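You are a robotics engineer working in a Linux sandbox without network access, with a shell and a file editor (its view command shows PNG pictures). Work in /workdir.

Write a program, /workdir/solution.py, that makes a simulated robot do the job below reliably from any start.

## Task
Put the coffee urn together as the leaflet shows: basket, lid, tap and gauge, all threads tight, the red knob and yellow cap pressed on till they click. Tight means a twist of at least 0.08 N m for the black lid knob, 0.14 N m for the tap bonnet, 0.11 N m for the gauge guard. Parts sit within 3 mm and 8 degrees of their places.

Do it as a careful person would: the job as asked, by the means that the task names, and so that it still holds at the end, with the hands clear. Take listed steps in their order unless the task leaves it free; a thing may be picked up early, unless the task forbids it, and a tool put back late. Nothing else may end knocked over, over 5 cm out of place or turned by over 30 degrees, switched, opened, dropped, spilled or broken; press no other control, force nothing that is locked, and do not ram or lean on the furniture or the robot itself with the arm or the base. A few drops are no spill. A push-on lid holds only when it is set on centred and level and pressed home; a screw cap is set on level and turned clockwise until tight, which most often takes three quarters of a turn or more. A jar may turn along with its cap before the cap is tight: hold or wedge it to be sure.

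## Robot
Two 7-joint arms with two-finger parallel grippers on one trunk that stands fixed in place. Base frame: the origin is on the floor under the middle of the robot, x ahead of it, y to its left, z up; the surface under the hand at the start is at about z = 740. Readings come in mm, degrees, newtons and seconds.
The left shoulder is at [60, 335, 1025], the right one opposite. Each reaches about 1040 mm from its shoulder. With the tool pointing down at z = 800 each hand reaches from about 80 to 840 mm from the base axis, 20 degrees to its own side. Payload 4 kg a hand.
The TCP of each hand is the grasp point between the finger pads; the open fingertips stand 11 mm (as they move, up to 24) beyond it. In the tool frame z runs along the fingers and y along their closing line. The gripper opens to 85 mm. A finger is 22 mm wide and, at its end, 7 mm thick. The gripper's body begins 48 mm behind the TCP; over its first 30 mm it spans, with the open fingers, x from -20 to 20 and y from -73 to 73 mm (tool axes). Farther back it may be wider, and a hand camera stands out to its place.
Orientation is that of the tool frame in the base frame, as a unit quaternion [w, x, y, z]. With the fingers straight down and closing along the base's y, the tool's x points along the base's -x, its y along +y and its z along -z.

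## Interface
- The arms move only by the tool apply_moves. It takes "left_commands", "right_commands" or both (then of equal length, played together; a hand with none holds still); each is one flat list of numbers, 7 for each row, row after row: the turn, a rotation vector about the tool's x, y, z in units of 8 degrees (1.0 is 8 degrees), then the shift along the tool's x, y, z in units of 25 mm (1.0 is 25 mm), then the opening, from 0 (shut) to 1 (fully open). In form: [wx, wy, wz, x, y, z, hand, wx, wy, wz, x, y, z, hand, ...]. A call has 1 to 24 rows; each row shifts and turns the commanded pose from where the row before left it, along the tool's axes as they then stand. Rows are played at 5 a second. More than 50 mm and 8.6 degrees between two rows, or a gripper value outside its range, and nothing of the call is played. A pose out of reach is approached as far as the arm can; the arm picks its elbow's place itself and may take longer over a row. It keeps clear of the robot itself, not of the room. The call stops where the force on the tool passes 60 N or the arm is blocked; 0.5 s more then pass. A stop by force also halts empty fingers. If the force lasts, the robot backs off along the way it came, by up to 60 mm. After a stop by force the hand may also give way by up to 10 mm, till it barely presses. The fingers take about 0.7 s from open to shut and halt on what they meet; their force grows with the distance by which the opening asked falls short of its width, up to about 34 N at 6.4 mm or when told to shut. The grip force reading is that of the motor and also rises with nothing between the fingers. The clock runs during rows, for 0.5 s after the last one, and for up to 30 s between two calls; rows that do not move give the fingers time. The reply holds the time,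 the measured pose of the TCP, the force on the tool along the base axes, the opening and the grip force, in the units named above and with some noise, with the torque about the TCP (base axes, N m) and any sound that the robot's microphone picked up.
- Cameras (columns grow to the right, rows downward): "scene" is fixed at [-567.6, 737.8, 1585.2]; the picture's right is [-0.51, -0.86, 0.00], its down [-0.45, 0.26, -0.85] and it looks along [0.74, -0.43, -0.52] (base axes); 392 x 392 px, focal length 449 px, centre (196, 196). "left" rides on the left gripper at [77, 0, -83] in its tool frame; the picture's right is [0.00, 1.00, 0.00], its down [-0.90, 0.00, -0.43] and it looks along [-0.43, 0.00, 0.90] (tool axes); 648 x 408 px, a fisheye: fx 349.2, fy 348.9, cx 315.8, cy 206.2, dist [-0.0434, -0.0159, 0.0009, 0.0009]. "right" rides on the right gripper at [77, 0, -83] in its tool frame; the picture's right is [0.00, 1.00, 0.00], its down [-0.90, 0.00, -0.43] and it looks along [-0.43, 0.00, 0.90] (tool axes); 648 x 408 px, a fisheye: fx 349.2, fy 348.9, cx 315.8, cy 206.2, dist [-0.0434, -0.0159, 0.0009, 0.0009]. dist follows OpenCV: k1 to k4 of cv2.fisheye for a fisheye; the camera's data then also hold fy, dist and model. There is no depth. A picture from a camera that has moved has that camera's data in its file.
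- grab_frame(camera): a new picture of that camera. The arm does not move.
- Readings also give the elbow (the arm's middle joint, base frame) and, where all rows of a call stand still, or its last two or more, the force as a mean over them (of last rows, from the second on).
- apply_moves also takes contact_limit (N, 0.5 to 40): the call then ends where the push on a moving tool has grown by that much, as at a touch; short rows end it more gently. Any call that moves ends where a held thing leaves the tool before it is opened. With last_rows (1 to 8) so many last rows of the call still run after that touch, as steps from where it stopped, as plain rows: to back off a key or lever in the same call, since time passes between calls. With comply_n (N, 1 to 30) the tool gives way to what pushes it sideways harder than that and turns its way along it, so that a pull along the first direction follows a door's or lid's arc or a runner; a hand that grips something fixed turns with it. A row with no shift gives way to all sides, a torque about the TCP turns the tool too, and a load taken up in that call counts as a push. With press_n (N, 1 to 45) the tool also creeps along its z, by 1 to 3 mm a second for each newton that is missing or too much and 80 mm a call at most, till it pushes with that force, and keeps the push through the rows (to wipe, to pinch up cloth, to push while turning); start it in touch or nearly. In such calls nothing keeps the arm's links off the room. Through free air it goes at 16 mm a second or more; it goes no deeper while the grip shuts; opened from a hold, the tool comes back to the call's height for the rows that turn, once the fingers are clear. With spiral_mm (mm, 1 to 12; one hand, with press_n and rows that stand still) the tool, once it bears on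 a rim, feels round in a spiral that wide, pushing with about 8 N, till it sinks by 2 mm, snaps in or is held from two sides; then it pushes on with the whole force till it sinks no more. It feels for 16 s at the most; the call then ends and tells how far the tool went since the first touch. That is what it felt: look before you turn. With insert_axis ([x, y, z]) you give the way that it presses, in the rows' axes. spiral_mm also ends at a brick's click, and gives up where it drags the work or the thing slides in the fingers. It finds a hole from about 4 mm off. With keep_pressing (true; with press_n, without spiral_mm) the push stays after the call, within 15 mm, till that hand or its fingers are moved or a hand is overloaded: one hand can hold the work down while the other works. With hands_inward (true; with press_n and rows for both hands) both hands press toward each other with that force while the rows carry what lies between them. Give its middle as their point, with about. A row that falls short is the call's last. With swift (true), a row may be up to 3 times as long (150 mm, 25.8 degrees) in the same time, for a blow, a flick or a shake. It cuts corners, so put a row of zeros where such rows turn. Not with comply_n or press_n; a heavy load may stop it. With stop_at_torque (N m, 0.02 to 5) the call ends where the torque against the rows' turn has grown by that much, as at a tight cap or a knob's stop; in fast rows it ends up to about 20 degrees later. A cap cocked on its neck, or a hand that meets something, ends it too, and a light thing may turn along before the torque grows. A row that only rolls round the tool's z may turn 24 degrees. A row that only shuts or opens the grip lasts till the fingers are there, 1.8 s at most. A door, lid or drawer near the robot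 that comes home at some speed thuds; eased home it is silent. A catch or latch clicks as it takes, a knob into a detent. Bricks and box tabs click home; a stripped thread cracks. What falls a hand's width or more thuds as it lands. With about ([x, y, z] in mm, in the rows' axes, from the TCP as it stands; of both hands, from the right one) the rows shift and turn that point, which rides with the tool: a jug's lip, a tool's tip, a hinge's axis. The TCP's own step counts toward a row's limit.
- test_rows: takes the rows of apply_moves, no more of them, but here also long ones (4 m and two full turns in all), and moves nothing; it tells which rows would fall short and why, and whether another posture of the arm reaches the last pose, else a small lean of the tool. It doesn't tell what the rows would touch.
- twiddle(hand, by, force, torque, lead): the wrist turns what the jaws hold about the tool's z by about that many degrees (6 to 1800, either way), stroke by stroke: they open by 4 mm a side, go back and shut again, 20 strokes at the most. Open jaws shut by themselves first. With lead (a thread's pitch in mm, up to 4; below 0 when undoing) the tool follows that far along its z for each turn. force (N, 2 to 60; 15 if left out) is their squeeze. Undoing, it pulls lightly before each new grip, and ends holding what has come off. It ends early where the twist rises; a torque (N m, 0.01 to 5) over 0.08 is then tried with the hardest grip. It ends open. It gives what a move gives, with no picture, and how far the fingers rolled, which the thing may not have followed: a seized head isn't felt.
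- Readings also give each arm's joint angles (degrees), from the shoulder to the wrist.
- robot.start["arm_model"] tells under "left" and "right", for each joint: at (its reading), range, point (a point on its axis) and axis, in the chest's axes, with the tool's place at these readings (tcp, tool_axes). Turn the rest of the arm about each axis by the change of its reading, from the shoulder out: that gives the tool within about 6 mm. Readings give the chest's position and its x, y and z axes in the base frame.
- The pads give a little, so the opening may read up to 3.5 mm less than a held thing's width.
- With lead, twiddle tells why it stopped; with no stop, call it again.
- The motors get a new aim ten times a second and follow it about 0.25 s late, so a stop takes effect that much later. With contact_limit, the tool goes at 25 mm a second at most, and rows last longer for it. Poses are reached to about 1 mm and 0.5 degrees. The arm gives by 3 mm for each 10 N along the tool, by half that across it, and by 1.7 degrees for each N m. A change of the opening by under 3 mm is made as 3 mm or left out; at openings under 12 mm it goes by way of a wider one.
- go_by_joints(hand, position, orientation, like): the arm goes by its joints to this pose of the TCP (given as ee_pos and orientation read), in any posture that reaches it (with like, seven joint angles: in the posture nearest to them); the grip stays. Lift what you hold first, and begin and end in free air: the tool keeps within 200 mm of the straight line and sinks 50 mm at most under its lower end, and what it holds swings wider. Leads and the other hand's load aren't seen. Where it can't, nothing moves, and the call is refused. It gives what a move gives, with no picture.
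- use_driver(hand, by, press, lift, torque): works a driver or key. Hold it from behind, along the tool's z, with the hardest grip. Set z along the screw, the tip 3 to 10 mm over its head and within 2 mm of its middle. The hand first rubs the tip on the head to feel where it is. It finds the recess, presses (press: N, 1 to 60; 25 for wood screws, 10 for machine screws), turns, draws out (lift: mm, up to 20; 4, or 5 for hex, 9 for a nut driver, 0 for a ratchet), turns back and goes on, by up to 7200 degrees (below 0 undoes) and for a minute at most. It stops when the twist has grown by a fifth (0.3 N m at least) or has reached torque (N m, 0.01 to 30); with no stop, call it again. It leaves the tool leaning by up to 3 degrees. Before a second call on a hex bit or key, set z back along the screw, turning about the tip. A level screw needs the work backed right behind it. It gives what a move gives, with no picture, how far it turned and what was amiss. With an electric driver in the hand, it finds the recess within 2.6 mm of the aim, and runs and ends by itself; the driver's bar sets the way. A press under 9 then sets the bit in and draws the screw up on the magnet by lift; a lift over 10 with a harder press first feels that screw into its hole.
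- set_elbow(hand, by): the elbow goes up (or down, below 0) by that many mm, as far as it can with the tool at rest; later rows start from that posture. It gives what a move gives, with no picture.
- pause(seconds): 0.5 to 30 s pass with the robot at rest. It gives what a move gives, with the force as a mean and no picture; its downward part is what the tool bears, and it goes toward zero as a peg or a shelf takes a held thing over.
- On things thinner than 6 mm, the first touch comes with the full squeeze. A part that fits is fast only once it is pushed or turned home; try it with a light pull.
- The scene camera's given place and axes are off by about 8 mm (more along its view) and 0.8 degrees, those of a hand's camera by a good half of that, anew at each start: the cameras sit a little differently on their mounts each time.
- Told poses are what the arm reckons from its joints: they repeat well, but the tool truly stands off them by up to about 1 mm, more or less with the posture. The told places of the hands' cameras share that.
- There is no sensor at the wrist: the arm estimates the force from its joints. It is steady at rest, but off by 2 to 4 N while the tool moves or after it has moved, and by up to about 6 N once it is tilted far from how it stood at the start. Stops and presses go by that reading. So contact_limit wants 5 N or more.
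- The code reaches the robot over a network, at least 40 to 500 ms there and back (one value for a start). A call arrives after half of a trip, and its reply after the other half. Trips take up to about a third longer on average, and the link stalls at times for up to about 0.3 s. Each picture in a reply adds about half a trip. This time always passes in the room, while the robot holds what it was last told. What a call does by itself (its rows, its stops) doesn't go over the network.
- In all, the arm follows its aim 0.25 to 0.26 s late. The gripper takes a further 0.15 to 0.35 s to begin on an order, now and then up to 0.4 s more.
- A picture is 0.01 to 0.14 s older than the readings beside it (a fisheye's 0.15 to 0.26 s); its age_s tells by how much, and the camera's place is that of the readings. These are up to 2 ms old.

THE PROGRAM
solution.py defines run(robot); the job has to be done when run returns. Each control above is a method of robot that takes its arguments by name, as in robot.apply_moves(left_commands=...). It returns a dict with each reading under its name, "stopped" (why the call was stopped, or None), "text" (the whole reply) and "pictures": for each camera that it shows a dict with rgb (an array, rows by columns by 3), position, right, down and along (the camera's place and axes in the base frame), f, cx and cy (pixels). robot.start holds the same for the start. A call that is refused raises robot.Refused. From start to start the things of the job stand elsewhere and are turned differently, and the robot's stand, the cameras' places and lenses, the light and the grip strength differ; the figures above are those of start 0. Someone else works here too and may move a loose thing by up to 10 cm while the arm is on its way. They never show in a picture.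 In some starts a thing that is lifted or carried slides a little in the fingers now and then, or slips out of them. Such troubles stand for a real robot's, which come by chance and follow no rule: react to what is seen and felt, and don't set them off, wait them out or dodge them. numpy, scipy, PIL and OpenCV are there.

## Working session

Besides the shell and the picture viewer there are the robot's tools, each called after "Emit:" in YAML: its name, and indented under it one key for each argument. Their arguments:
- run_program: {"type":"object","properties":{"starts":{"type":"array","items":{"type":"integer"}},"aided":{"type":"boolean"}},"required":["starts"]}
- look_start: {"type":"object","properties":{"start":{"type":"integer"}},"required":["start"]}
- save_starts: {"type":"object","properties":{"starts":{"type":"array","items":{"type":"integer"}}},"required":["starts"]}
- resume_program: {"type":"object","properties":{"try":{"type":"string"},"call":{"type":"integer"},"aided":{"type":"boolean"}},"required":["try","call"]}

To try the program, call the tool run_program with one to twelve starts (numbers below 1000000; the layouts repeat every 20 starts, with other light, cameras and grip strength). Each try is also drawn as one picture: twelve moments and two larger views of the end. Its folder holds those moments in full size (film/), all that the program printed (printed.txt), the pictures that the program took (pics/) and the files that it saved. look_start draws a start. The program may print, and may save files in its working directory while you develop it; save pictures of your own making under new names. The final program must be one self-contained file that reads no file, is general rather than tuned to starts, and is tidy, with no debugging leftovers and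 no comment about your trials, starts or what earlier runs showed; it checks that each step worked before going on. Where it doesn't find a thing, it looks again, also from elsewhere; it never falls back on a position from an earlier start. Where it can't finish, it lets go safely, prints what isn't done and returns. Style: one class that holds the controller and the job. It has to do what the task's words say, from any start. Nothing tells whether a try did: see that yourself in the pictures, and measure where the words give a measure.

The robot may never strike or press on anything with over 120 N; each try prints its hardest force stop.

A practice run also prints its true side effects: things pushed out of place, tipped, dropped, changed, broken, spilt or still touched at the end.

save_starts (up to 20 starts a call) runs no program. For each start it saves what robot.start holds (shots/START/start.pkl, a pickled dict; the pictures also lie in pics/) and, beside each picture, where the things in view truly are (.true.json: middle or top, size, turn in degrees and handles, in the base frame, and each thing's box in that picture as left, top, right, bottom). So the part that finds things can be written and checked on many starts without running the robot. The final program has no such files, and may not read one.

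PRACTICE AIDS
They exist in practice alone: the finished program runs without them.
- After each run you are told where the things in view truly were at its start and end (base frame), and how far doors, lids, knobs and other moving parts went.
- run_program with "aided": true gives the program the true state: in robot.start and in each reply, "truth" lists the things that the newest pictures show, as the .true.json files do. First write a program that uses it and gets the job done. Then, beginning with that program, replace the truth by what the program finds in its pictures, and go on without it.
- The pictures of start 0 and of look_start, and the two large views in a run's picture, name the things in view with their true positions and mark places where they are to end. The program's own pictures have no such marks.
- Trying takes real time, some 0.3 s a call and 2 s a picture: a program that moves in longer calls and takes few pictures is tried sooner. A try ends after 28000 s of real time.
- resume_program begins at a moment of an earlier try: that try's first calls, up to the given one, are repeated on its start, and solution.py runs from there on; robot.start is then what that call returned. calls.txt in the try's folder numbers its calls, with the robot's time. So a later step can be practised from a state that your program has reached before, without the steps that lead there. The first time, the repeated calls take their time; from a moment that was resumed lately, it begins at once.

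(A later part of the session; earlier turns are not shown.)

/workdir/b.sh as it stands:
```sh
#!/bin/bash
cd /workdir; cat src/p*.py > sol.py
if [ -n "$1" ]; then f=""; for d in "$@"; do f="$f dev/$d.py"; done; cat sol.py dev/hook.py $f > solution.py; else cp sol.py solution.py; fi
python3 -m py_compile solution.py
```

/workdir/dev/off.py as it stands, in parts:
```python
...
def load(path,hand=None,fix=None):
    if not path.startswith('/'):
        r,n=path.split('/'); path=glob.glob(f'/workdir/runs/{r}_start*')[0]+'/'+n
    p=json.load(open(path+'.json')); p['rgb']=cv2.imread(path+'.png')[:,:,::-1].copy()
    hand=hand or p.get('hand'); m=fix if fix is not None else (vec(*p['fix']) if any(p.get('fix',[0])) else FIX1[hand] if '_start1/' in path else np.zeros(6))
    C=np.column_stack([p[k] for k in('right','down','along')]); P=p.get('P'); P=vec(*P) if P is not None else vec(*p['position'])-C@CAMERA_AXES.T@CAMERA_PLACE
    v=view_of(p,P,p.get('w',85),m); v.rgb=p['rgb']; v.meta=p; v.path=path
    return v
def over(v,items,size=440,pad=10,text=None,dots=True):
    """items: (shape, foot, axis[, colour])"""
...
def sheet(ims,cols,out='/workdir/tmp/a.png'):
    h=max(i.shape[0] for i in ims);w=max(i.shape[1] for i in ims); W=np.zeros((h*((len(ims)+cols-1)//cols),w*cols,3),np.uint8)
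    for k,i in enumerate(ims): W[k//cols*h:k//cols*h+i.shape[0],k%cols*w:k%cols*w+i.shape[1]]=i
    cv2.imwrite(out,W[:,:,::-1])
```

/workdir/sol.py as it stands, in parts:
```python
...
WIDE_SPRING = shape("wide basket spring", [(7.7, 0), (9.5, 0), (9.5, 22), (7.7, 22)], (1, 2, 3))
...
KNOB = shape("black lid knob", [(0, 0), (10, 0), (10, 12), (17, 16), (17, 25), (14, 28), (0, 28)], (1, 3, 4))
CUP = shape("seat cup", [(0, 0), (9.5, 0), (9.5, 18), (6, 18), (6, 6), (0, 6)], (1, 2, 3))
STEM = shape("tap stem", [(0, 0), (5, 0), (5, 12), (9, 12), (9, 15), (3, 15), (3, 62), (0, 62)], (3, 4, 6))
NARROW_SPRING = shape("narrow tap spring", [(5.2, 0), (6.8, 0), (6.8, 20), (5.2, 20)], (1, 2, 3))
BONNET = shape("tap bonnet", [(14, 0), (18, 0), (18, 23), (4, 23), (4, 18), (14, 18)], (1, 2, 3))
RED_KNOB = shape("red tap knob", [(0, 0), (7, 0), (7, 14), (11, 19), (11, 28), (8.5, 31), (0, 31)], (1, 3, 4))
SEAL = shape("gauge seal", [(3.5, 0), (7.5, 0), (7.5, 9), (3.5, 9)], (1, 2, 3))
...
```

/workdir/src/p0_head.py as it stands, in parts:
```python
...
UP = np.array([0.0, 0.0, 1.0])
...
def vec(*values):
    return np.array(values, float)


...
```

```bash
cd /workdir && cat src/p2_vision.py src/p3_arm.py
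```

```text
# -------------------------------------------------------------------- cameras

def view_of(picture, place, opening, mount):
    """A hand camera's picture with the tool's pose and the maps that the searches read."""
    u, _, vt = np.linalg.svd(np.column_stack([picture[key] for key in ("right", "down", "along")]))
    axes = u @ vt @ CAMERA_AXES.T
    view = SimpleNamespace(
        place=(place + np.array(picture["position"]) - axes @ CAMERA_PLACE) / 2, axes=axes, opening=opening,
        focal=vec(picture["f"], picture["fy"]), middle=vec(picture["cx"], picture["cy"]) - 0.5,
        bend=np.array(picture["dist"]), maps={},
        image=cv2.GaussianBlur(np.asarray(picture["rgb"], np.float32), (0, 0), 0.7))
    mount_camera(view, mount)
    view.free = ~hand_mask(view)
    return view


def mount_camera(view, mount):
    """Places a view's camera; mount is its shift and turn, in the tool's axes, from where it is told."""
    view.eye = view.place + view.axes @ (CAMERA_PLACE + mount[:3])
    view.lens = view.axes @ turned(mount[3:]) @ CAMERA_AXES


def fisheye(view, angle):
    return angle * np.polyval([*view.bend[::-1], 1.0], angle * angle)


def project(view, points):
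    q = (points - view.eye) @ view.lens
    off = np.hypot(q[..., 0], q[..., 1]) + 1e-9
    angle = np.minimum(np.arctan2(off, q[..., 2]), 1.4)
    return q[..., :2] * (fisheye(view, angle) / off)[..., None] * view.focal + view.middle


def sight(view, pixels):
    m = (np.asarray(pixels, float) - view.middle) / view.focal
    off = np.linalg.norm(m, axis=-1, keepdims=True) + 1e-9
    angle = off.copy()
    for _ in range(8):
        angle *= off / fisheye(view, angle)
    return np.concatenate([m * np.sin(angle) / off, np.cos(angle)], -1) @ view.lens.T


def on_level(view, pixels, z):
    rays = sight(view, pixels)
    return view.eye + rays * (z - view.eye[2]) / np.minimum(rays[..., 2:], -0.05)


def at_pixels(image, pixels):
    """An image's values at pixels, zero outside it."""
    u, v = np.round(pixels).astype(int).T
    within = (u >= 0) & (v >= 0) & (u < image.shape[1]) & (v < image.shape[0])
    values = image[np.where(within, v, 0), np.where(within, u, 0)]
    return values * within.reshape(-1, *[1] * (image.ndim - 2))


def fill_hull(mask, pixels):
    hull = cv2.convexHull(np.round(np.clip(pixels, -2000, 2000) * 8).astype(np.int32))
    cv2.fillConvexPoly(mask, hull, 1, shift=3)


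def hand_mask(view):
    """The pixels that show the fingers, or lie beyond the lens."""
    mask = np.zeros(view.image.shape[:2], np.uint8)
    tip, gap = fingertip(view.opening), view.opening / 2
    links = [(10, [(gap, tip), (gap + 8, tip), (gap + 15, tip - 10), (gap, tip - 38), (gap + 17, tip - 38)]),
             (14, [(gap + 2, tip - 36), (gap + 17, tip - 33), (gap + 2, tip - 55), (gap + 32, tip - 44),
                   (gap + 34, tip - 58)]),
             (20, [(gap + 2, tip - 46), (gap + 15, tip - 44), (6, -70), (20, -80)]),
             (14, [(gap + 22, tip - 47), (gap + 33, tip - 47), (72, -75), (30, -80)])]
    for half, section in links:
        corners = np.array([(x, y, z) for x in (-half, half) for y, z in section])
        corners = (corners[:, None] + corners[None]).reshape(-1, 3) / 2
        for side in (-1, 1):
            fill_hull(mask, project(view, view.place + (corners * [1, side, 1]) @ view.axes.T))
    rows, columns = np.indices(mask.shape)
    mask[np.hypot(columns - view.middle[0], rows - view.middle[1]) > 0.95 * view.focal[0]] = 1
    mask[[0, -1]] = mask[:, [0, -1]] = 1
    return cv2.dilate(mask, np.ones((5, 5), np.uint8)) > 0


def edge_map(view, blur):
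    """For each pixel, the doubled angle of the edge through it, as a vector that is 1 long at clear edges."""
    if blur not in view.maps:
        image = np.sqrt(view.image + 8)
        gx, gy = (cv2.Sobel(image, cv2.CV_32F, dx, 1 - dx, scale=1 / 8) for dx in (1, 0))
        strength = (gx * gx + gy * gy).sum(2)
        floor = 0.012 + 4 * np.median(strength[view.free])
        edges = np.dstack([(gx * gx - gy * gy).sum(2), 2 * (gx * gy).sum(2)]) / (strength + floor)[..., None]
        view.maps[blur] = cv2.GaussianBlur(edges * view.free[..., None], (0, 0), blur)
    return view.maps[blur]


# -------------------------------------------------------------------- turned shapes in a picture

def frame_about(axis, toward_eye):
    """Axes with z along a shape's axis and x toward the eye."""
    across = toward_eye - (toward_eye @ axis) * axis + vec(1e-6, 2e-6, 3e-6)
    x = unit(across - (across @ axis) * axis)
    return np.column_stack([x, np.cross(axis, x), axis])


def outline(shape, foot, axis, eye):
    """The edges that a turned shape shows: points, as offsets from its foot, and the edges' directions."""
    frame = frame_about(axis, eye - foot)
    eye = (eye - foot) @ frame
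    points, tangents = [], []
    spacing = shape.radius / 12 + 0.8
    for r, z in shape.rings:
        angle = np.linspace(0, 2 * np.pi, int(2 * np.pi * r / spacing) + 4, endpoint=False)
        points.append(np.column_stack([r * np.cos(angle), r * np.sin(angle), z + 0 * angle]))
        tangents.append(np.column_stack([-np.sin(angle), np.cos(angle), 0 * angle]))
    for (r0, z0), (r1, z1) in zip(shape.profile, shape.profile[1:]):
        if z1 - z0 > 2.5:
            cosine = (r0 + (eye[2] - z0) * (r1 - r0) / (z1 - z0)) / (eye[0] + 1e-6)
            if abs(cosine) < 0.97:
                count = int((z1 - z0) / spacing * np.sqrt(eye[0] / np.linalg.norm(eye))) + 1
                share = (np.arange(count)[:, None] + 0.5) / count
                for sine in vec(-1, 1) * np.sqrt(1 - cosine ** 2):
                    low, high = vec(r0 * cosine, r0 * sine, z0), vec(r1 * cosine, r1 * sine, z1)
                    points.append(low + share * (high - low))
                    tangents.append(unit(high - low) + 0 * share)
    points, tangents = np.concatenate(points), np.concatenate(tangents)
    steps = np.geomspace(0.8, 2 * shape.radius + shape.height, 48)[:, None, None]
    path = points + steps * unit(eye - points)
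    cells = np.stack([np.hypot(path[..., 0], path[..., 1]), path[..., 2]], -1) * SECTION_SCALE
    shown = ~at_pixels(shape.section, cells.reshape(-1, 2)).reshape(len(steps), -1).any(0)
    return points[shown] @ frame.T, tangents[shown] @ frame.T


def in_picture(view, points, tangents):
    """Where edge points fall in a picture, and their edges' normals there."""
    pixels = project(view, points)
    along = unit(project(view, points + 0.2 * tangents) - pixels)
    return pixels, np.column_stack([along[:, 1], -along[:, 0]])


def shape_rings(view, shape, foot, axis):
    frame = frame_about(axis, view.eye - foot)
    angle = np.radians(np.arange(0, 360, 10))
    circle = np.outer(np.cos(angle), frame[:, 0]) + np.outer(np.sin(angle), frame[:, 1])
    return project(view, foot + shape.profile[:, :1, None] * circle + shape.profile[:, 1:, None] * axis)


def silhouette(rings, size):
    mask = np.zeros(size, np.uint8)
    for low, high in zip(rings, rings[1:]):
        fill_hull(mask, np.concatenate([low, high]))
    return mask


def snap(view, pixels, normals, reach):
    """The clearest edge within reach of each pixel along its normal, and whether there is one."""
    steps = np.arange(-reach - 1, reach + 1.01, 0.5)
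    lines = (pixels[:, None] + steps[:, None] * normals[:, None]).astype(np.float32)
    values = np.sqrt(cv2.remap(view.image, lines[..., 0], lines[..., 1], cv2.INTER_LINEAR) + 60)
    slope = np.linalg.norm(values[:, 2:] - values[:, :-2], axis=2)
    peaks = (slope[:, 1:-1] >= slope[:, :-2]) & (slope[:, 1:-1] >= slope[:, 2:])
    merit = peaks * np.sqrt(slope[:, 1:-1]) * np.exp(-(steps[2:-2] / reach) ** 2)
    best, each = merit.argmax(1), np.arange(len(pixels))
    before, peak, after = (slope[each, best + k] for k in range(3))
    offset = steps[best + 2] + 0.25 * np.clip((before - after) / (before - 2 * peak + after - 1e-6), -1, 1)
    found = pixels + offset[:, None] * normals
    return found, peaks[each, best] & (peak > 0.18) & at_pixels(view.free, found)
class UrnAssembly:
    """The controller and the job."""

    def __init__(self, robot):
        self.robot = robot
        self.state = dict(robot.start)
        self.opening = {hand: FULL_OPENING for hand in HANDS}
        self.mount = {hand: np.zeros(6) for hand in HANDS}
        self.aim = {hand: (self.place(hand), self.axes(hand)) for hand in HANDS}

    # ---------------------------------------------------------------- arms

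    def call(self, control, **arguments):
        reply = getattr(self.robot, control)(**arguments)
        self.state.update(reply)
        return reply

    def place(self, hand):
        return np.array(self.state[hand + "_ee_pos"], float)

    def axes(self, hand):
        w, x, y, z = self.state[hand + "_orientation"]
        return Rotation.from_quat([x, y, z, w]).as_matrix()

    def force(self, hand):
        return np.array(self.state[hand + "_force"], float)

    def width(self, hand):
        return float(self.state[hand + "_gripper_width"])

    @staticmethod
    def posture(hand, place, axes):
        """Shoulder-to-wrist distance and the last two joints' angles at a pose, with the elbow up."""
        reach = place - WRIST * axes[:, 2] - SHOULDER[hand]
        span = np.linalg.norm(reach)
        along, d = reach / span, min(span, UPPER_ARM + FOREARM - 1)
        a = (d * d + UPPER_ARM ** 2 - FOREARM ** 2) / (2 * d)
        high = vec(0.0, 0.0, 1.0)
        elbow = a * along + np.sqrt(max(UPPER_ARM ** 2 - a * a, 0.0)) * unit(high - (high @ along) * along)
        forearm = unit(reach - elbow) @ axes
        bend = np.degrees(np.arccos(np.clip(forearm[2], -1, 1)))
        return span, bend, -SIDE[hand] * bearing(forearm)

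    def ease(self, hand, place, axes):
        """How far a pose is from the arm's limits; below zero it is not to be asked for."""
        span, bend, roll = self.posture(hand, place, axes)
        return min(726 - span, span - 275, 2 * (112 - bend), 2 * (bend - 12), 150 - abs(roll))

    def line(self, hand, start, goal, step, turn=8.0):
        """Poses on the straight way to a goal, rolling round the side that the wrist allows."""
        ends = []
        for _, axes in (start, goal):
            lean = swing(-UP, axes[:, 2])
            ends.append((lean, bearing(turned(-lean) @ axes[:, 0])))
        (lean0, heading0), (lean1, heading1) = ends
        roll = wrap(heading1 - heading0)
        if abs(roll) > 20:
            now = self.posture(hand, *start)[2]
            if np.linalg.norm(start[0] - self.place(hand)) < 2 or abs(now) > 150:
                now += 360 * round((self.state[hand + "_joint angles"][6] - now) / 360)
            allowed = -SIDE[hand] * (self.posture(hand, *goal)[2] - now)
            roll += 360 * round((allowed - roll) / 360)
        count = int(np.ceil(max(np.linalg.norm(goal[0] - start[0]) / step,
                                (abs(roll) + np.linalg.norm(lean1 - lean0)) / turn, 1)))
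        return [(start[0] + t * (goal[0] - start[0]),
                 turned(lean0 + t * (lean1 - lean0)) @ facing(heading0 + t * roll))
                for t in np.arange(1, count + 1) / count]

    def follow(self, paths, wait=0, **options):
        """Plays lists of poses, one for each hand named; returns why it stopped, or None."""
        rows = {}
        for hand, poses in paths.items():
            place, axes = self.aim[hand]
            self.aim[hand] = poses[-1]
            rows[hand] = []
            for p, r in list(poses) + [poses[-1]] * wait:
                rows[hand].append([*rotvec_of(axes.T @ r) / 8, *(axes.T @ (p - place)) / 25,
                                   self.opening[hand] / FULL_OPENING])
                place, axes = p, r
        for first in range(0, len(rows[hand]), 24):
            commands = {h + "_commands": np.ravel(r[first:first + 24]).tolist() for h, r in rows.items()}
            if self.call("apply_moves", **commands, **options)["stopped"]:
                for hand in paths:
                    self.anchor(hand)
                return self.state["stopped"]
        return None

    def anchor(self, hand):
        """Takes the measured pose for the commanded one."""
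        self.aim[hand] = self.place(hand), self.axes(hand)

    def move(self, hand, place=None, axes=None, opening=None, step=35.0, wait=0, **options):
        start = self.aim[hand]
        if opening is not None:
            self.opening[hand] = float(np.clip(opening, 0, FULL_OPENING))
        goal = start[0] if place is None else place, start[1] if axes is None else axes
        return self.follow({hand: self.line(hand, start, goal, step)}, wait, **options)

    def set_jaws(self, hand, opening):
        self.move(hand, opening=opening, wait=2)
        return self.width(hand)

    def home(self, hand):
        """Takes an arm, by its joints, to an elbow-up posture over its own side of the table."""
        place, axes = vec(420, 290 * SIDE[hand], 1110), facing(-120 * SIDE[hand])
        x, y, z, w = Rotation.from_matrix(axes).as_quat()
        self.call("go_by_joints", hand=hand, position=place.tolist(), orientation=[w, x, y, z],
                  like=[5, 8, 0, 88, 0, 84, 112])
        self.anchor(hand)
```

```bash
cd /workdir && cat dev/hook.py dev/mech.py dev/off.py dev/t2.py
```

```text
import json
np.set_printoptions(precision=2,suppress=True,linewidth=170)
def st(j,h,tag=''):
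    l=j.state; R=j.axes(h)
    print(tag,'t=%.1f'%l['t'],h[0],j.place(h),'hd %.1f'%bearing(R[:,0]),'lean',swing(-UP,R[:,2])[:2],'F',j.force(h),'Tz',l[h+'_torque'][2],'w',l[h+'_gripper_width'],l[h+'_finger_force'],(l.get('stopped') or '')[:110],(j.last or {}).get('heard') or '')
def jt(j,h): print('   joints',j.state[h+'_joint angles'],'elbow',j.state[h+'_elbow'],np.array(j.posture(h,j.place(h),j.axes(h))))
def save(j,h,name):
    p=j.call('grab_frame',camera=h)['pictures'][h]
    cv2.imwrite(name+'.png',p['rgb'][:,:,::-1])
    json.dump({**{k:(v.tolist() if hasattr(v,'tolist') else v) for k,v in p.items() if k!='rgb'},'P':j.place(h).tolist(),'w':j.width(h),'hand':h,'fix':j.mount[h].tolist()},open(name+'.json','w'))
def truth(j,n):
    for t in j.state.get('truth') or []:
        if t['name']==n: return t
def pad(): print('.'*1500+'\n',end='')
_call=UrnAssembly.call
def _c(self,control,**a):
    r=_call(self,control,**a)
    if control!='grab_frame': self.last=r
    if r.get('heard'): print('      HEARD',r['heard'],'t',r['t'])
    return r
UrnAssembly.call=_c; UrnAssembly.last=None
K={}
def upd(j):
    for t in j.state.get('truth') or []: K[t['name']]=t
def shot(j,h,name,*names):
    save(j,h,name); upd(j)
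    for n in names:
        t=truth(j,n); print('   T',name,n,t and (t['centre'],t['yaw'],t['tilt'],t['foot_top_z']))
def urn():
    t=K['coffee urn body']; return vec(*t['centre'])-35*toward(t['yaw']-90), t['yaw']-90
def fly(j,h,p,hd,z=1030,opening=None,pitch=0):
    p0=j.aim[h][0]; z=max(z,p[2])
    R=facing(hd,pitch)
    if opening is not None: j.opening[h]=opening
    a=j.aim[h]; b=(at_height(p0,max(z,p0[2])),a[1]); c=(at_height(p,z),R); d=(p,R)
    r=j.follow({h:j.line(h,a,b,35)+j.line(h,b,c,35)+j.line(h,c,d,25)},1)
    if r: st(j,h,'FLY STOP')
    if np.linalg.norm(j.place(h)-p)>1.2: print('   settle',j.place(h)-p); j.anchor(h); j.move(h,p,R,wait=1)
def pick(j,h,name,tipz,dia,hd,z=1030,squeeze=None,xy=None,gap=16,pitch=0):
    c=vec(*K[name]['centre']) if xy is None else xy
    tcp=tipz+fingertip(dia)*np.cos(np.radians(pitch)); c=c+toward(hd)*(fingertip(dia)-3)*np.sin(np.radians(pitch))
    fly(j,h,at_height(c,tcp+45),hd,z,opening=dia+gap,pitch=pitch)
    shot(j,h,name.replace(' ','_')+'_pre')
    j.move(h,at_height(c,tcp+12),facing(hd,pitch),step=20,wait=1); j.move(h,at_height(c,tcp),facing(hd,pitch),step=6,wait=1)
    j.set_jaws(h,0 if squeeze is None else dia-squeeze); st(j,h,'grip '+name)
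    j.move(h,j.aim[h][0]+UP*20,step=8); shot(j,h,name.replace(' ','_')+'_held')
def lower(j,h,xy,z1,lim=6,step=2,hd=None):
    R=j.aim[h][1] if hd is None else facing(hd)
    r=j.move(h,at_height(xy,z1),R,step=step,contact_limit=lim); st(j,h,'  lower'); return r
def letgo(j,h,w,up=50):
    j.set_jaws(h,w); j.move(h,j.aim[h][0]+UP*up,step=20)
def bout(j,c0,c1,turn):
    a0=90-turn/2
    def pose(h,c,a,z):
        return at_height(c+74*SIDE[h]*toward(a),z),facing(a-90)
    for h in HANDS:
        p,R=pose(h,c0,a0,1010); j.move(h,p+vec(0,40*SIDE[h],0),R,opening=26)
    j.follow({h:[pose(h,c0,a0,z) for z in(1010,990,970,957)] for h in HANDS},2)
    for h in HANDS: j.opening[h]=0
    j.follow({h:[(j.place(h),j.axes(h))] for h in HANDS},4)
    d={h:j.place(h)-pose(h,c0,a0,957)[0] for h in HANDS}
    j.follow({h:[(pose(h,c0,a0,z)[0]+d[h],pose(h,c0,a0,z)[1]) for z in(961,965,969,973)] for h in HANDS},2)
    d={h:j.place(h)-pose(h,c0,a0,973)[0] for h in HANDS}
    j.follow({h:[(lambda q:(q[0]+d[h],q[1]))(pose(h,c0+(c1-c0)*t,a0+turn*t,973)) for t in np.arange(1,21)/20] for h in HANDS},2)
    j.follow({h:[(j.place(h)-UP*z,j.axes(h)) for z in(4,8,11,14,16)] for h in HANDS},2)
    for h in HANDS: j.opening[h]=26
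    j.follow({h:[(j.place(h),j.axes(h))]*4+[(j.place(h)+UP*z,j.axes(h)) for z in(25,50)]+[(j.place(h)+vec(0,40*SIDE[h],50),j.axes(h))] for h in HANDS})
def begin(robot):
    j=UrnAssembly(robot); upd(j)
    j.mount['right']=vec(1.95,-6.28,-7.2,.32,-.12,.14); j.mount['left']=vec(-4.65,2.94,9.06,.24,.22,.34)
    for h in HANDS: j.opening[h]=j.width(h)
    return j
def tw(j,h,name,*names,**o):
    r=j.call('twiddle',hand=h,**o); st(j,h,'tw'); print('   ',{k:r[k] for k in r if not k.startswith(('left_','right_','chest','text','truth','pictures'))}); shot(j,h,name,*names)
def roll(j,h,deg,per=12,**o):
    n=int(np.ceil(abs(deg)/per))
    r=j.call('apply_moves',**{h+'_commands':[0,0,deg/n/8,0,0,0,j.opening[h]/85]*n},**o); st(j,h,'roll')
def press(j,h,n,rows=8,**o):
    r=j.call('apply_moves',**{h+'_commands':[0,0,0,0,0,0,j.opening[h]/85]*rows},press_n=n,**o); st(j,h,'press %d'%n)
import sys, json, glob, os, time
sys.path.insert(0,'/workdir')
from sol import *
import sol
np.set_printoptions(precision=2,suppress=True,linewidth=170)
FIX1={'right':vec(1.95,-6.28,-7.2,.32,-.12,.14),'left':vec(-4.65,2.94,9.06,.24,.22,.34)}
def load(path,hand=None,fix=None):
    if not path.startswith('/'):
        r,n=path.split('/'); path=glob.glob(f'/workdir/runs/{r}_start*')[0]+'/'+n
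    p=json.load(open(path+'.json')); p['rgb']=cv2.imread(path+'.png')[:,:,::-1].copy()
    hand=hand or p.get('hand'); m=fix if fix is not None else (vec(*p['fix']) if any(p.get('fix',[0])) else FIX1[hand] if '_start1/' in path else np.zeros(6))
    C=np.column_stack([p[k] for k in('right','down','along')]); P=p.get('P'); P=vec(*P) if P is not None else vec(*p['position'])-C@CAMERA_AXES.T@CAMERA_PLACE
    v=view_of(p,P,p.get('w',85),m); v.rgb=p['rgb']; v.meta=p; v.path=path
    return v
def over(v,items,size=440,pad=10,text=None,dots=True):
    """items: (shape, foot, axis[, colour])"""
    P=[(project(v,it[1]+outline(it[0],it[1],it[2],v.eye)[0]),it[3] if len(it)>3 else (255,0,255)) for it in items]
    a=np.concatenate([p for p,_ in P]); a=np.clip(a,[-20,-20],[668,428]); m=(a.max(0)+a.min(0))/2; half=(a.max(0)-a.min(0)).max()/2+pad; sc=size/2/half
    M=np.array([[-sc,0,sc*m[0]+size/2],[0,-sc,sc*m[1]+size/2]])
    im=cv2.warpAffine(v.rgb,M,(size,size),flags=cv2.INTER_CUBIC)
    if dots:
        for p,c in P:
            for q in p@M[:,:2].T+M[:,2]: cv2.circle(im,(int(q[0]*16),int(q[1]*16)),16,c,-1,cv2.LINE_AA,4)
    cv2.putText(im,text or items[0][0].name,(3,14),0,.45,(255,255,0),1,cv2.LINE_AA)
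    return im
def sheet(ims,cols,out='/workdir/tmp/a.png'):
    h=max(i.shape[0] for i in ims);w=max(i.shape[1] for i in ims); W=np.zeros((h*((len(ims)+cols-1)//cols),w*cols,3),np.uint8)
    for k,i in enumerate(ims): W[k//cols*h:k//cols*h+i.shape[0],k%cols*w:k%cols*w+i.shape[1]]=i
    cv2.imwrite(out,W[:,:,::-1])
from off import *
L=lambda n,h='right':load(n,h)
I=[(PUMP,(655,190,745),[L('004/pump_top','left'),L('009/pump_tube_pre')if 0 else load('009/pump_tube_pre')]),
(BASKET,(475,211,745),[L('004/basket','left'),load('009/coffee_basket_pre')]),
(FILTER,(467,355,745),[L('004/filter','left'),load('010/mesh_filter_pre')]),
(SPREADER,(615,-276,745),[L('004/water_spreader_a'),load('010/water_spreader_pre')]),
(LID,(650,322,745),[L('004/lid','left'),load('010/urn_lid_pre')]),
(URN,(521,-15.5,740),[load('009/urn0'),load('009/pump_done')]),
]
sheet([over(v,[(s,vec(*f),UP)],470) for s,f,vs in I for v in vs],4)
```

```bash
cd /workdir && for r in 004 005 009 010 015 018 019 020 021 022; do echo $r: $(cd runs/${r}_start1; ls *.json 2>/dev/null | sed 's/.json//' | tr '\n' ' '); done; python3 - <<'E'
import json,pickle
s=pickle.load(open('/workdir/shots/1/start.pkl','rb'))
print(s.keys()); print({k:(v if k!='rgb' else v.shape) for k,v in s['pictures']['left'].items()})
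import glob
for f in glob.glob('/workdir/shots/1/pics/*.true.json'):
    t=json.load(open(f)); print(f)
    for x in (t if isinstance(t,list) else t.get('things',t)): print('  ',x)
E
```

```text
004: basket basket2 black_lid_knob_a filter filter2 gauge_seal_a gauge_seal_s guard_a guard_s leaf0 leaf1 leaf2 leaf3 leaf4 leaf5 lid lid2 narrow_tap_spring_a narrow_tap_spring_s pump_top pump_top2 red_tap_knob_a seat_cup_a seat_cup_s tap_a tap_bonnet_a tap_s tap_stem_a tap_stem_s urn water_spreader_a wide_basket_spring_a
005: cal_left0 cal_left1 cal_left2 cal_left3 cal_left4 cal_left5 cal_left6 cal_left7 cal_left8 cal_right0 cal_right1 cal_right2 cal_right3 cal_right4 cal_right5 cal_right6 cal_right7 cal_right8 grip0 grip1 grip2 grip3 grip4 tap0 tap1 tap2 tap3 tap4 tap5 tap6 urn1 urn2
009: basket_down basket_over coffee_basket_held coffee_basket_pre pump_done pump_down pump_in pump_over pump_tube_held pump_tube_pre urn0 wide_basket_spring_held wide_basket_spring_pre wspring_done wspring_down wspring_over
010: basket_done black_lid_knob_held black_lid_knob_pre filter_done filter_down filter_over knob_down knob_over lid_done lid_down lid_down2 lid_over mesh_filter_held mesh_filter_pre spreader_done spreader_down spreader_over urn_lid_held urn_lid_pre water_spreader_held water_spreader_pre
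015: bonnet_down bonnet_over cup_done cup_down cup_over narrow_tap_spring_held narrow_tap_spring_pre nspring_done nspring_down nspring_over seat_cup_held seat_cup_pre stem_done stem_down stem_down2 stem_over t0 t1 t2 tap0 tap_bonnet_held tap_bonnet_pre tap_stem_held tap_stem_pre u0 u1 u2
018: gauge0 gauge_seal_held gauge_seal_pre red_done red_down red_over red_p red_tap_knob_held red_tap_knob_pre seal_done seal_down seal_over tap1
019: gauge_guard_held gauge_guard_pre gauge_tube_held gauge_tube_pre glass_done glass_down glass_over glass_p guard_down guard_over
020: gauge_seal_held gauge_seal_pre gauge_tube_held gauge_tube_pre glass_down glass_over glass_p seal_done seal_down seal_over
021: gauge_guard_held gauge_guard_pre glass_done guard_down guard_over t
022: cap_done cap_down cap_over cap_p gauge_cap_held gauge_cap_pre t
dict_keys(['stopped', 'text', 't', 'left_ee_pos', 'left_orientation', 'left_force', 'left_torque', 'left_gripper_width', 'left_finger_force', 'left_joint angles', 'left_elbow', 'right_ee_pos', 'right_orientation', 'right_force', 'right_torque', 'right_gripper_width', 'right_finger_force', 'right_joint angles', 'right_elbow', 'chest position', 'chest axes', 'pictures', 'arm_model'])
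{'position': array([ 461.8,   71.4, 1155.6]), 'right': array([-8.e-04,  1.e+00,  5.e-04]), 'down': array([9.027e-01, 6.000e-04, 4.302e-01]), 'along': array([ 4.302e-01,  8.000e-04, -9.027e-01]), 'f': 349.2, 'cx': 315.8, 'cy': 206.2, 'fy': 348.9, 'dist': array([-0.0434, -0.0159,  0.0009,  0.0009]), 'model': 'fisheye', 'age_s': 0.231, 'rgb': (408, 648, 3)}
/workdir/shots/1/pics/000_scene.true.json
   {'name': 'coffee urn body', 'centre': [567.0, -45.0, 847.0], 'size': [217.0, 227.0, 215.0], 'yaw': -100.0, 'tilt': 0, 'foot_top_z': [740.0, 955.0], 'box': [162, 151, 222, 212]}
   {'name': 'pump tube', 'centre': [655.0, 190.0, 827.0], 'size': [50.0, 50.0, 165.0], 'yaw': -89.0, 'tilt': 0, 'foot_top_z': [745.0, 910.0], 'box': [132, 226, 149, 243]}
   {'name': 'wide basket spring', 'centre': [525.0, -241.0, 756.0], 'size': [19.0, 19.0, 22.0], 'yaw': -90.0, 'tilt': 0, 'foot_top_z': [745.0, 767.0]}
   {'name': 'coffee basket', 'centre': [475.0, 211.0, 769.0], 'size': [120.0, 120.0, 48.0], 'yaw': -89.0, 'tilt': 0, 'foot_top_z': [745.0, 793.0], 'box': [161, 250, 196, 286]}
   {'name': 'mesh filter', 'centre': [467.0, 355.0, 756.0], 'size': [108.0, 108.0, 22.0], 'yaw': -89.0, 'tilt': 0, 'foot_top_z': [745.0, 767.0], 'box': [142, 289, 174, 323]}
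   {'name': 'water spreader', 'centre': [615.0, -276.0, 753.0], 'size': [122.0, 122.0, 16.0], 'yaw': -90.0, 'tilt': 0, 'foot_top_z': [745.0, 761.0], 'box': [204, 131, 233, 159]}
   {'name': 'urn lid', 'centre': [650.0, 322.0, 766.0], 'size': [156.0, 156.0, 43.0], 'yaw': -13.0, 'tilt': 0, 'foot_top_z': [745.0, 788.0], 'box': [98, 245, 143, 290]}
   {'name': 'seat cup', 'centre': [415.0, -241.0, 754.0], 'size': [19.0, 19.0, 18.0], 'yaw': -90.0, 'tilt': 0, 'foot_top_z': [745.0, 763.0]}
   {'name': 'tap stem', 'centre': [415.0, -306.0, 776.0], 'size': [18.0, 18.0, 62.0], 'yaw': -90.0, 'tilt': 0, 'foot_top_z': [745.0, 807.0]}
   {'name': 'narrow tap spring', 'centre': [459.0, -526.0, 750.0], 'size': [14.0, 14.0, 20.0], 'yaw': -123.0, 'tilt': 0, 'foot_top_z': [740.0, 760.0]}
   {'name': 'gauge seal', 'centre': [439.0, -398.0, 749.0], 'size': [15.0, 15.0, 9.0], 'yaw': -156.0, 'tilt': 0, 'foot_top_z': [745.0, 754.0]}
   {'name': 'gauge tube', 'centre': [640.0, -381.0, 807.0], 'size': [14.0, 14.0, 124.0], 'yaw': -90.0, 'tilt': 0, 'foot_top_z': [745.0, 869.0], 'box': [225, 104, 231, 121]}
   {'name': 'black lid knob', 'centre': [556.0, -458.0, 759.0], 'size': [34.0, 34.0, 28.0], 'yaw': 20.0, 'tilt': 0, 'foot_top_z': [745.0, 773.0], 'box': [250, 111, 258, 120]}
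   {'name': 'tap bonnet', 'centre': [490.0, -301.0, 756.0], 'size': [36.0, 36.0, 23.0], 'yaw': -90.0, 'tilt': 0, 'foot_top_z': [745.0, 768.0], 'box': [243, 149, 253, 160]}
   {'name': 'red tap knob', 'centre': [485.0, -366.0, 760.0], 'size': [22.0, 22.0, 31.0], 'yaw': -90.0, 'tilt': 0, 'foot_top_z': [745.0, 776.0], 'box': [255, 138, 261, 145]}
   {'name': 'gauge guard', 'centre': [613.0, -437.0, 810.0], 'size': [30.0, 30.0, 131.0], 'yaw': -172.0, 'tilt': 0, 'foot_top_z': [745.0, 876.0], 'box': [235, 94, 246, 118]}
/workdir/shots/1/pics/000_right.true.json
   {'name': 'coffee urn body', 'centre': [567.0, -45.0, 847.0], 'size': [217.0, 227.0, 215.0], 'yaw': -100.0, 'tilt': 0, 'foot_top_z': [740.0, 955.0], 'box': [421, 119, 596, 361]}
   {'name': 'pump tube', 'centre': [655.0, 190.0, 827.0], 'size': [50.0, 50.0, 165.0], 'yaw': -89.0, 'tilt': 0, 'foot_top_z': [745.0, 910.0], 'box': [565, 223, 630, 307]}
   {'name': 'wide basket spring', 'centre': [525.0, -241.0, 756.0], 'size': [19.0, 19.0, 22.0], 'yaw': -90.0, 'tilt': 0, 'foot_top_z': [745.0, 767.0], 'box': [348, 154, 365, 172]}
   {'name': 'coffee basket', 'centre': [475.0, 211.0, 769.0], 'size': [120.0, 120.0, 48.0], 'yaw': -89.0, 'tilt': 0, 'foot_top_z': [745.0, 793.0], 'box': [580, 105, 643, 191]}
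   {'name': 'mesh filter', 'centre': [467.0, 355.0, 756.0], 'size': [108.0, 108.0, 22.0], 'yaw': -89.0, 'tilt': 0, 'foot_top_z': [745.0, 767.0], 'box': [627, 118, 658, 179]}
   {'name': 'water spreader', 'centre': [615.0, -276.0, 753.0], 'size': [122.0, 122.0, 16.0], 'yaw': -90.0, 'tilt': 0, 'foot_top_z': [745.0, 761.0], 'box': [283, 181, 371, 260]}
   {'name': 'urn lid', 'centre': [650.0, 322.0, 766.0], 'size': [156.0, 156.0, 43.0], 'yaw': -13.0, 'tilt': 0, 'foot_top_z': [745.0, 788.0], 'box': [591, 200, 637, 269]}
   {'name': 'seat cup', 'centre': [415.0, -241.0, 754.0], 'size': [19.0, 19.0, 18.0], 'yaw': -90.0, 'tilt': 0, 'foot_top_z': [745.0, 763.0], 'box': [349, 68, 367, 84]}
   {'name': 'tap stem', 'centre': [415.0, -306.0, 776.0], 'size': [18.0, 18.0, 62.0], 'yaw': -90.0, 'tilt': 0, 'foot_top_z': [745.0, 807.0], 'box': [295, 68, 311, 83]}
   {'name': 'narrow tap spring', 'centre': [459.0, -526.0, 750.0], 'size': [14.0, 14.0, 20.0], 'yaw': -123.0, 'tilt': 0, 'foot_top_z': [740.0, 760.0], 'box': [134, 114, 149, 127]}
   {'name': 'gauge seal', 'centre': [439.0, -398.0, 749.0], 'size': [15.0, 15.0, 9.0], 'yaw': -156.0, 'tilt': 0, 'foot_top_z': [745.0, 754.0], 'box': [222, 91, 235, 104]}
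   {'name': 'gauge tube', 'centre': [640.0, -381.0, 807.0], 'size': [14.0, 14.0, 124.0], 'yaw': -90.0, 'tilt': 0, 'foot_top_z': [745.0, 869.0], 'box': [229, 241, 257, 298]}
   {'name': 'black lid knob', 'centre': [556.0, -458.0, 759.0], 'size': [34.0, 34.0, 28.0], 'yaw': 20.0, 'tilt': 0, 'foot_top_z': [745.0, 773.0], 'box': [178, 176, 204, 203]}
   {'name': 'tap bonnet', 'centre': [490.0, -301.0, 756.0], 'size': [36.0, 36.0, 23.0], 'yaw': -90.0, 'tilt': 0, 'foot_top_z': [745.0, 768.0], 'box': [293, 121, 324, 152]}
   {'name': 'red tap knob', 'centre': [485.0, -366.0, 760.0], 'size': [22.0, 22.0, 31.0], 'yaw': -90.0, 'tilt': 0, 'foot_top_z': [745.0, 776.0], 'box': [243, 125, 263, 146]}
   {'name': 'gauge guard', 'centre': [613.0, -437.0, 810.0], 'size': [30.0, 30.0, 131.0], 'yaw': -172.0, 'tilt': 0, 'foot_top_z': [745.0, 876.0], 'box': [175, 211, 226, 279]}
/workdir/shots/1/pics/000_left.true.json
   {'name': 'coffee urn body', 'centre': [567.0, -45.0, 847.0], 'size': [217.0, 227.0, 215.0], 'yaw': -100.0, 'tilt': 0, 'foot_top_z': [740.0, 955.0], 'box': [77, 41, 302, 341]}
   {'name': 'pump tube', 'centre': [655.0, 190.0, 827.0], 'size': [50.0, 50.0, 165.0], 'yaw': -89.0, 'tilt': 0, 'foot_top_z': [745.0, 910.0], 'box': [386, 188, 448, 287]}
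   {'name': 'wide basket spring', 'centre': [525.0, -241.0, 756.0], 'size': [19.0, 19.0, 22.0], 'yaw': -90.0, 'tilt': 0, 'foot_top_z': [745.0, 767.0], 'box': [76, 114, 95, 132]}
   {'name': 'coffee basket', 'centre': [475.0, 211.0, 769.0], 'size': [120.0, 120.0, 48.0], 'yaw': -89.0, 'tilt': 0, 'foot_top_z': [745.0, 793.0], 'box': [380, 6, 503, 128]}
   {'name': 'mesh filter', 'centre': [467.0, 355.0, 756.0], 'size': [108.0, 108.0, 22.0], 'yaw': -89.0, 'tilt': 0, 'foot_top_z': [745.0, 767.0], 'box': [488, 26, 568, 122]}
   {'name': 'water spreader', 'centre': [615.0, -276.0, 753.0], 'size': [122.0, 122.0, 16.0], 'yaw': -90.0, 'tilt': 0, 'foot_top_z': [745.0, 761.0], 'box': [55, 139, 109, 208]}
   {'name': 'urn lid', 'centre': [650.0, 322.0, 766.0], 'size': [156.0, 156.0, 43.0], 'yaw': -13.0, 'tilt': 0, 'foot_top_z': [745.0, 788.0], 'box': [444, 146, 539, 256]}
   {'name': 'seat cup', 'centre': [415.0, -241.0, 754.0], 'size': [19.0, 19.0, 18.0], 'yaw': -90.0, 'tilt': 0, 'foot_top_z': [745.0, 763.0], 'box': [70, 36, 90, 57]}
   {'name': 'tap stem', 'centre': [415.0, -306.0, 776.0], 'size': [18.0, 18.0, 62.0], 'yaw': -90.0, 'tilt': 0, 'foot_top_z': [745.0, 807.0], 'box': [24, 48, 55, 74]}
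   {'name': 'narrow tap spring', 'centre': [459.0, -526.0, 750.0], 'size': [14.0, 14.0, 20.0], 'yaw': -123.0, 'tilt': 0, 'foot_top_z': [740.0, 760.0], 'box': [-19, 105, -8, 117]}
   {'name': 'gauge seal', 'centre': [439.0, -398.0, 749.0], 'size': [15.0, 15.0, 9.0], 'yaw': -156.0, 'tilt': 0, 'foot_top_z': [745.0, 754.0], 'box': [14, 78, 25, 92]}
   {'name': 'gauge tube', 'centre': [640.0, -381.0, 807.0], 'size': [14.0, 14.0, 124.0], 'yaw': -90.0, 'tilt': 0, 'foot_top_z': [745.0, 869.0], 'box': [0, 200, 42, 242]}
   {'name': 'black lid knob', 'centre': [556.0, -458.0, 759.0], 'size': [34.0, 34.0, 28.0], 'yaw': 20.0, 'tilt': 0, 'foot_top_z': [745.0, 773.0], 'box': [-2, 147, 16, 171]}
   {'name': 'tap bonnet', 'centre': [490.0, -301.0, 756.0], 'size': [36.0, 36.0, 23.0], 'yaw': -90.0, 'tilt': 0, 'foot_top_z': [745.0, 768.0], 'box': [41, 90, 69, 122]}
   {'name': 'red tap knob', 'centre': [485.0, -366.0, 760.0], 'size': [22.0, 22.0, 31.0], 'yaw': -90.0, 'tilt': 0, 'foot_top_z': [745.0, 776.0], 'box': [18, 100, 38, 121]}
   {'name': 'gauge guard', 'centre': [613.0, -437.0, 810.0], 'size': [30.0, 30.0, 131.0], 'yaw': -172.0, 'tilt': 0, 'foot_top_z': [745.0, 876.0], 'box': [-23, 176, 30, 228]}
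```

View /workdir/start0/pics/000_scene.png

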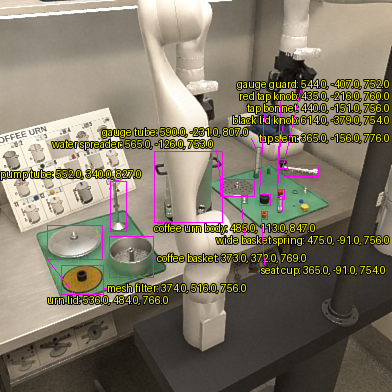

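```bash
cd /workdir && ./b.sh && cat > dev/t3.py <<'E'
from off import *
I=[(CUP,(415,-241,745),['004/seat_cup_a','004/seat_cup_s','015/seat_cup_pre']),
(STEM,(415,-306,745),['004/tap_stem_a','004/tap_stem_s','015/tap_stem_pre']),
(NARROW_SPRING,(459,-526,740),['004/narrow_tap_spring_a','004/narrow_tap_spring_s','015/narrow_tap_spring_pre']),
(SEAL,(439,-398,745),['004/gauge_seal_a','004/gauge_seal_s','018/gauge_seal_pre']),
(BONNET,(490,-301,745),['004/tap_bonnet_a','015/tap_bonnet_pre']),
(RED_KNOB,(485,-366,745),['004/red_tap_knob_a','018/red_tap_knob_pre']),
(KNOB,(556,-458,745),['004/black_lid_knob_a','010/black_lid_knob_pre']),
(WIDE_SPRING,(525,-241,745),['004/wide_basket_spring_a','009/wide_basket_spring_pre']),
]
ims=[];ims2=[]
for s,f,vs in I:
    for n in vs:
        v=load(n,'right'); ims.append(over(v,[(s,vec(*f),UP)],230,pad=6)); ims.append(over(v,[(s,vec(*f),UP)],230,pad=6,dots=False))
sheet(ims,8)
E
cd dev && python3 t3.py
```

```text
(no output)
```

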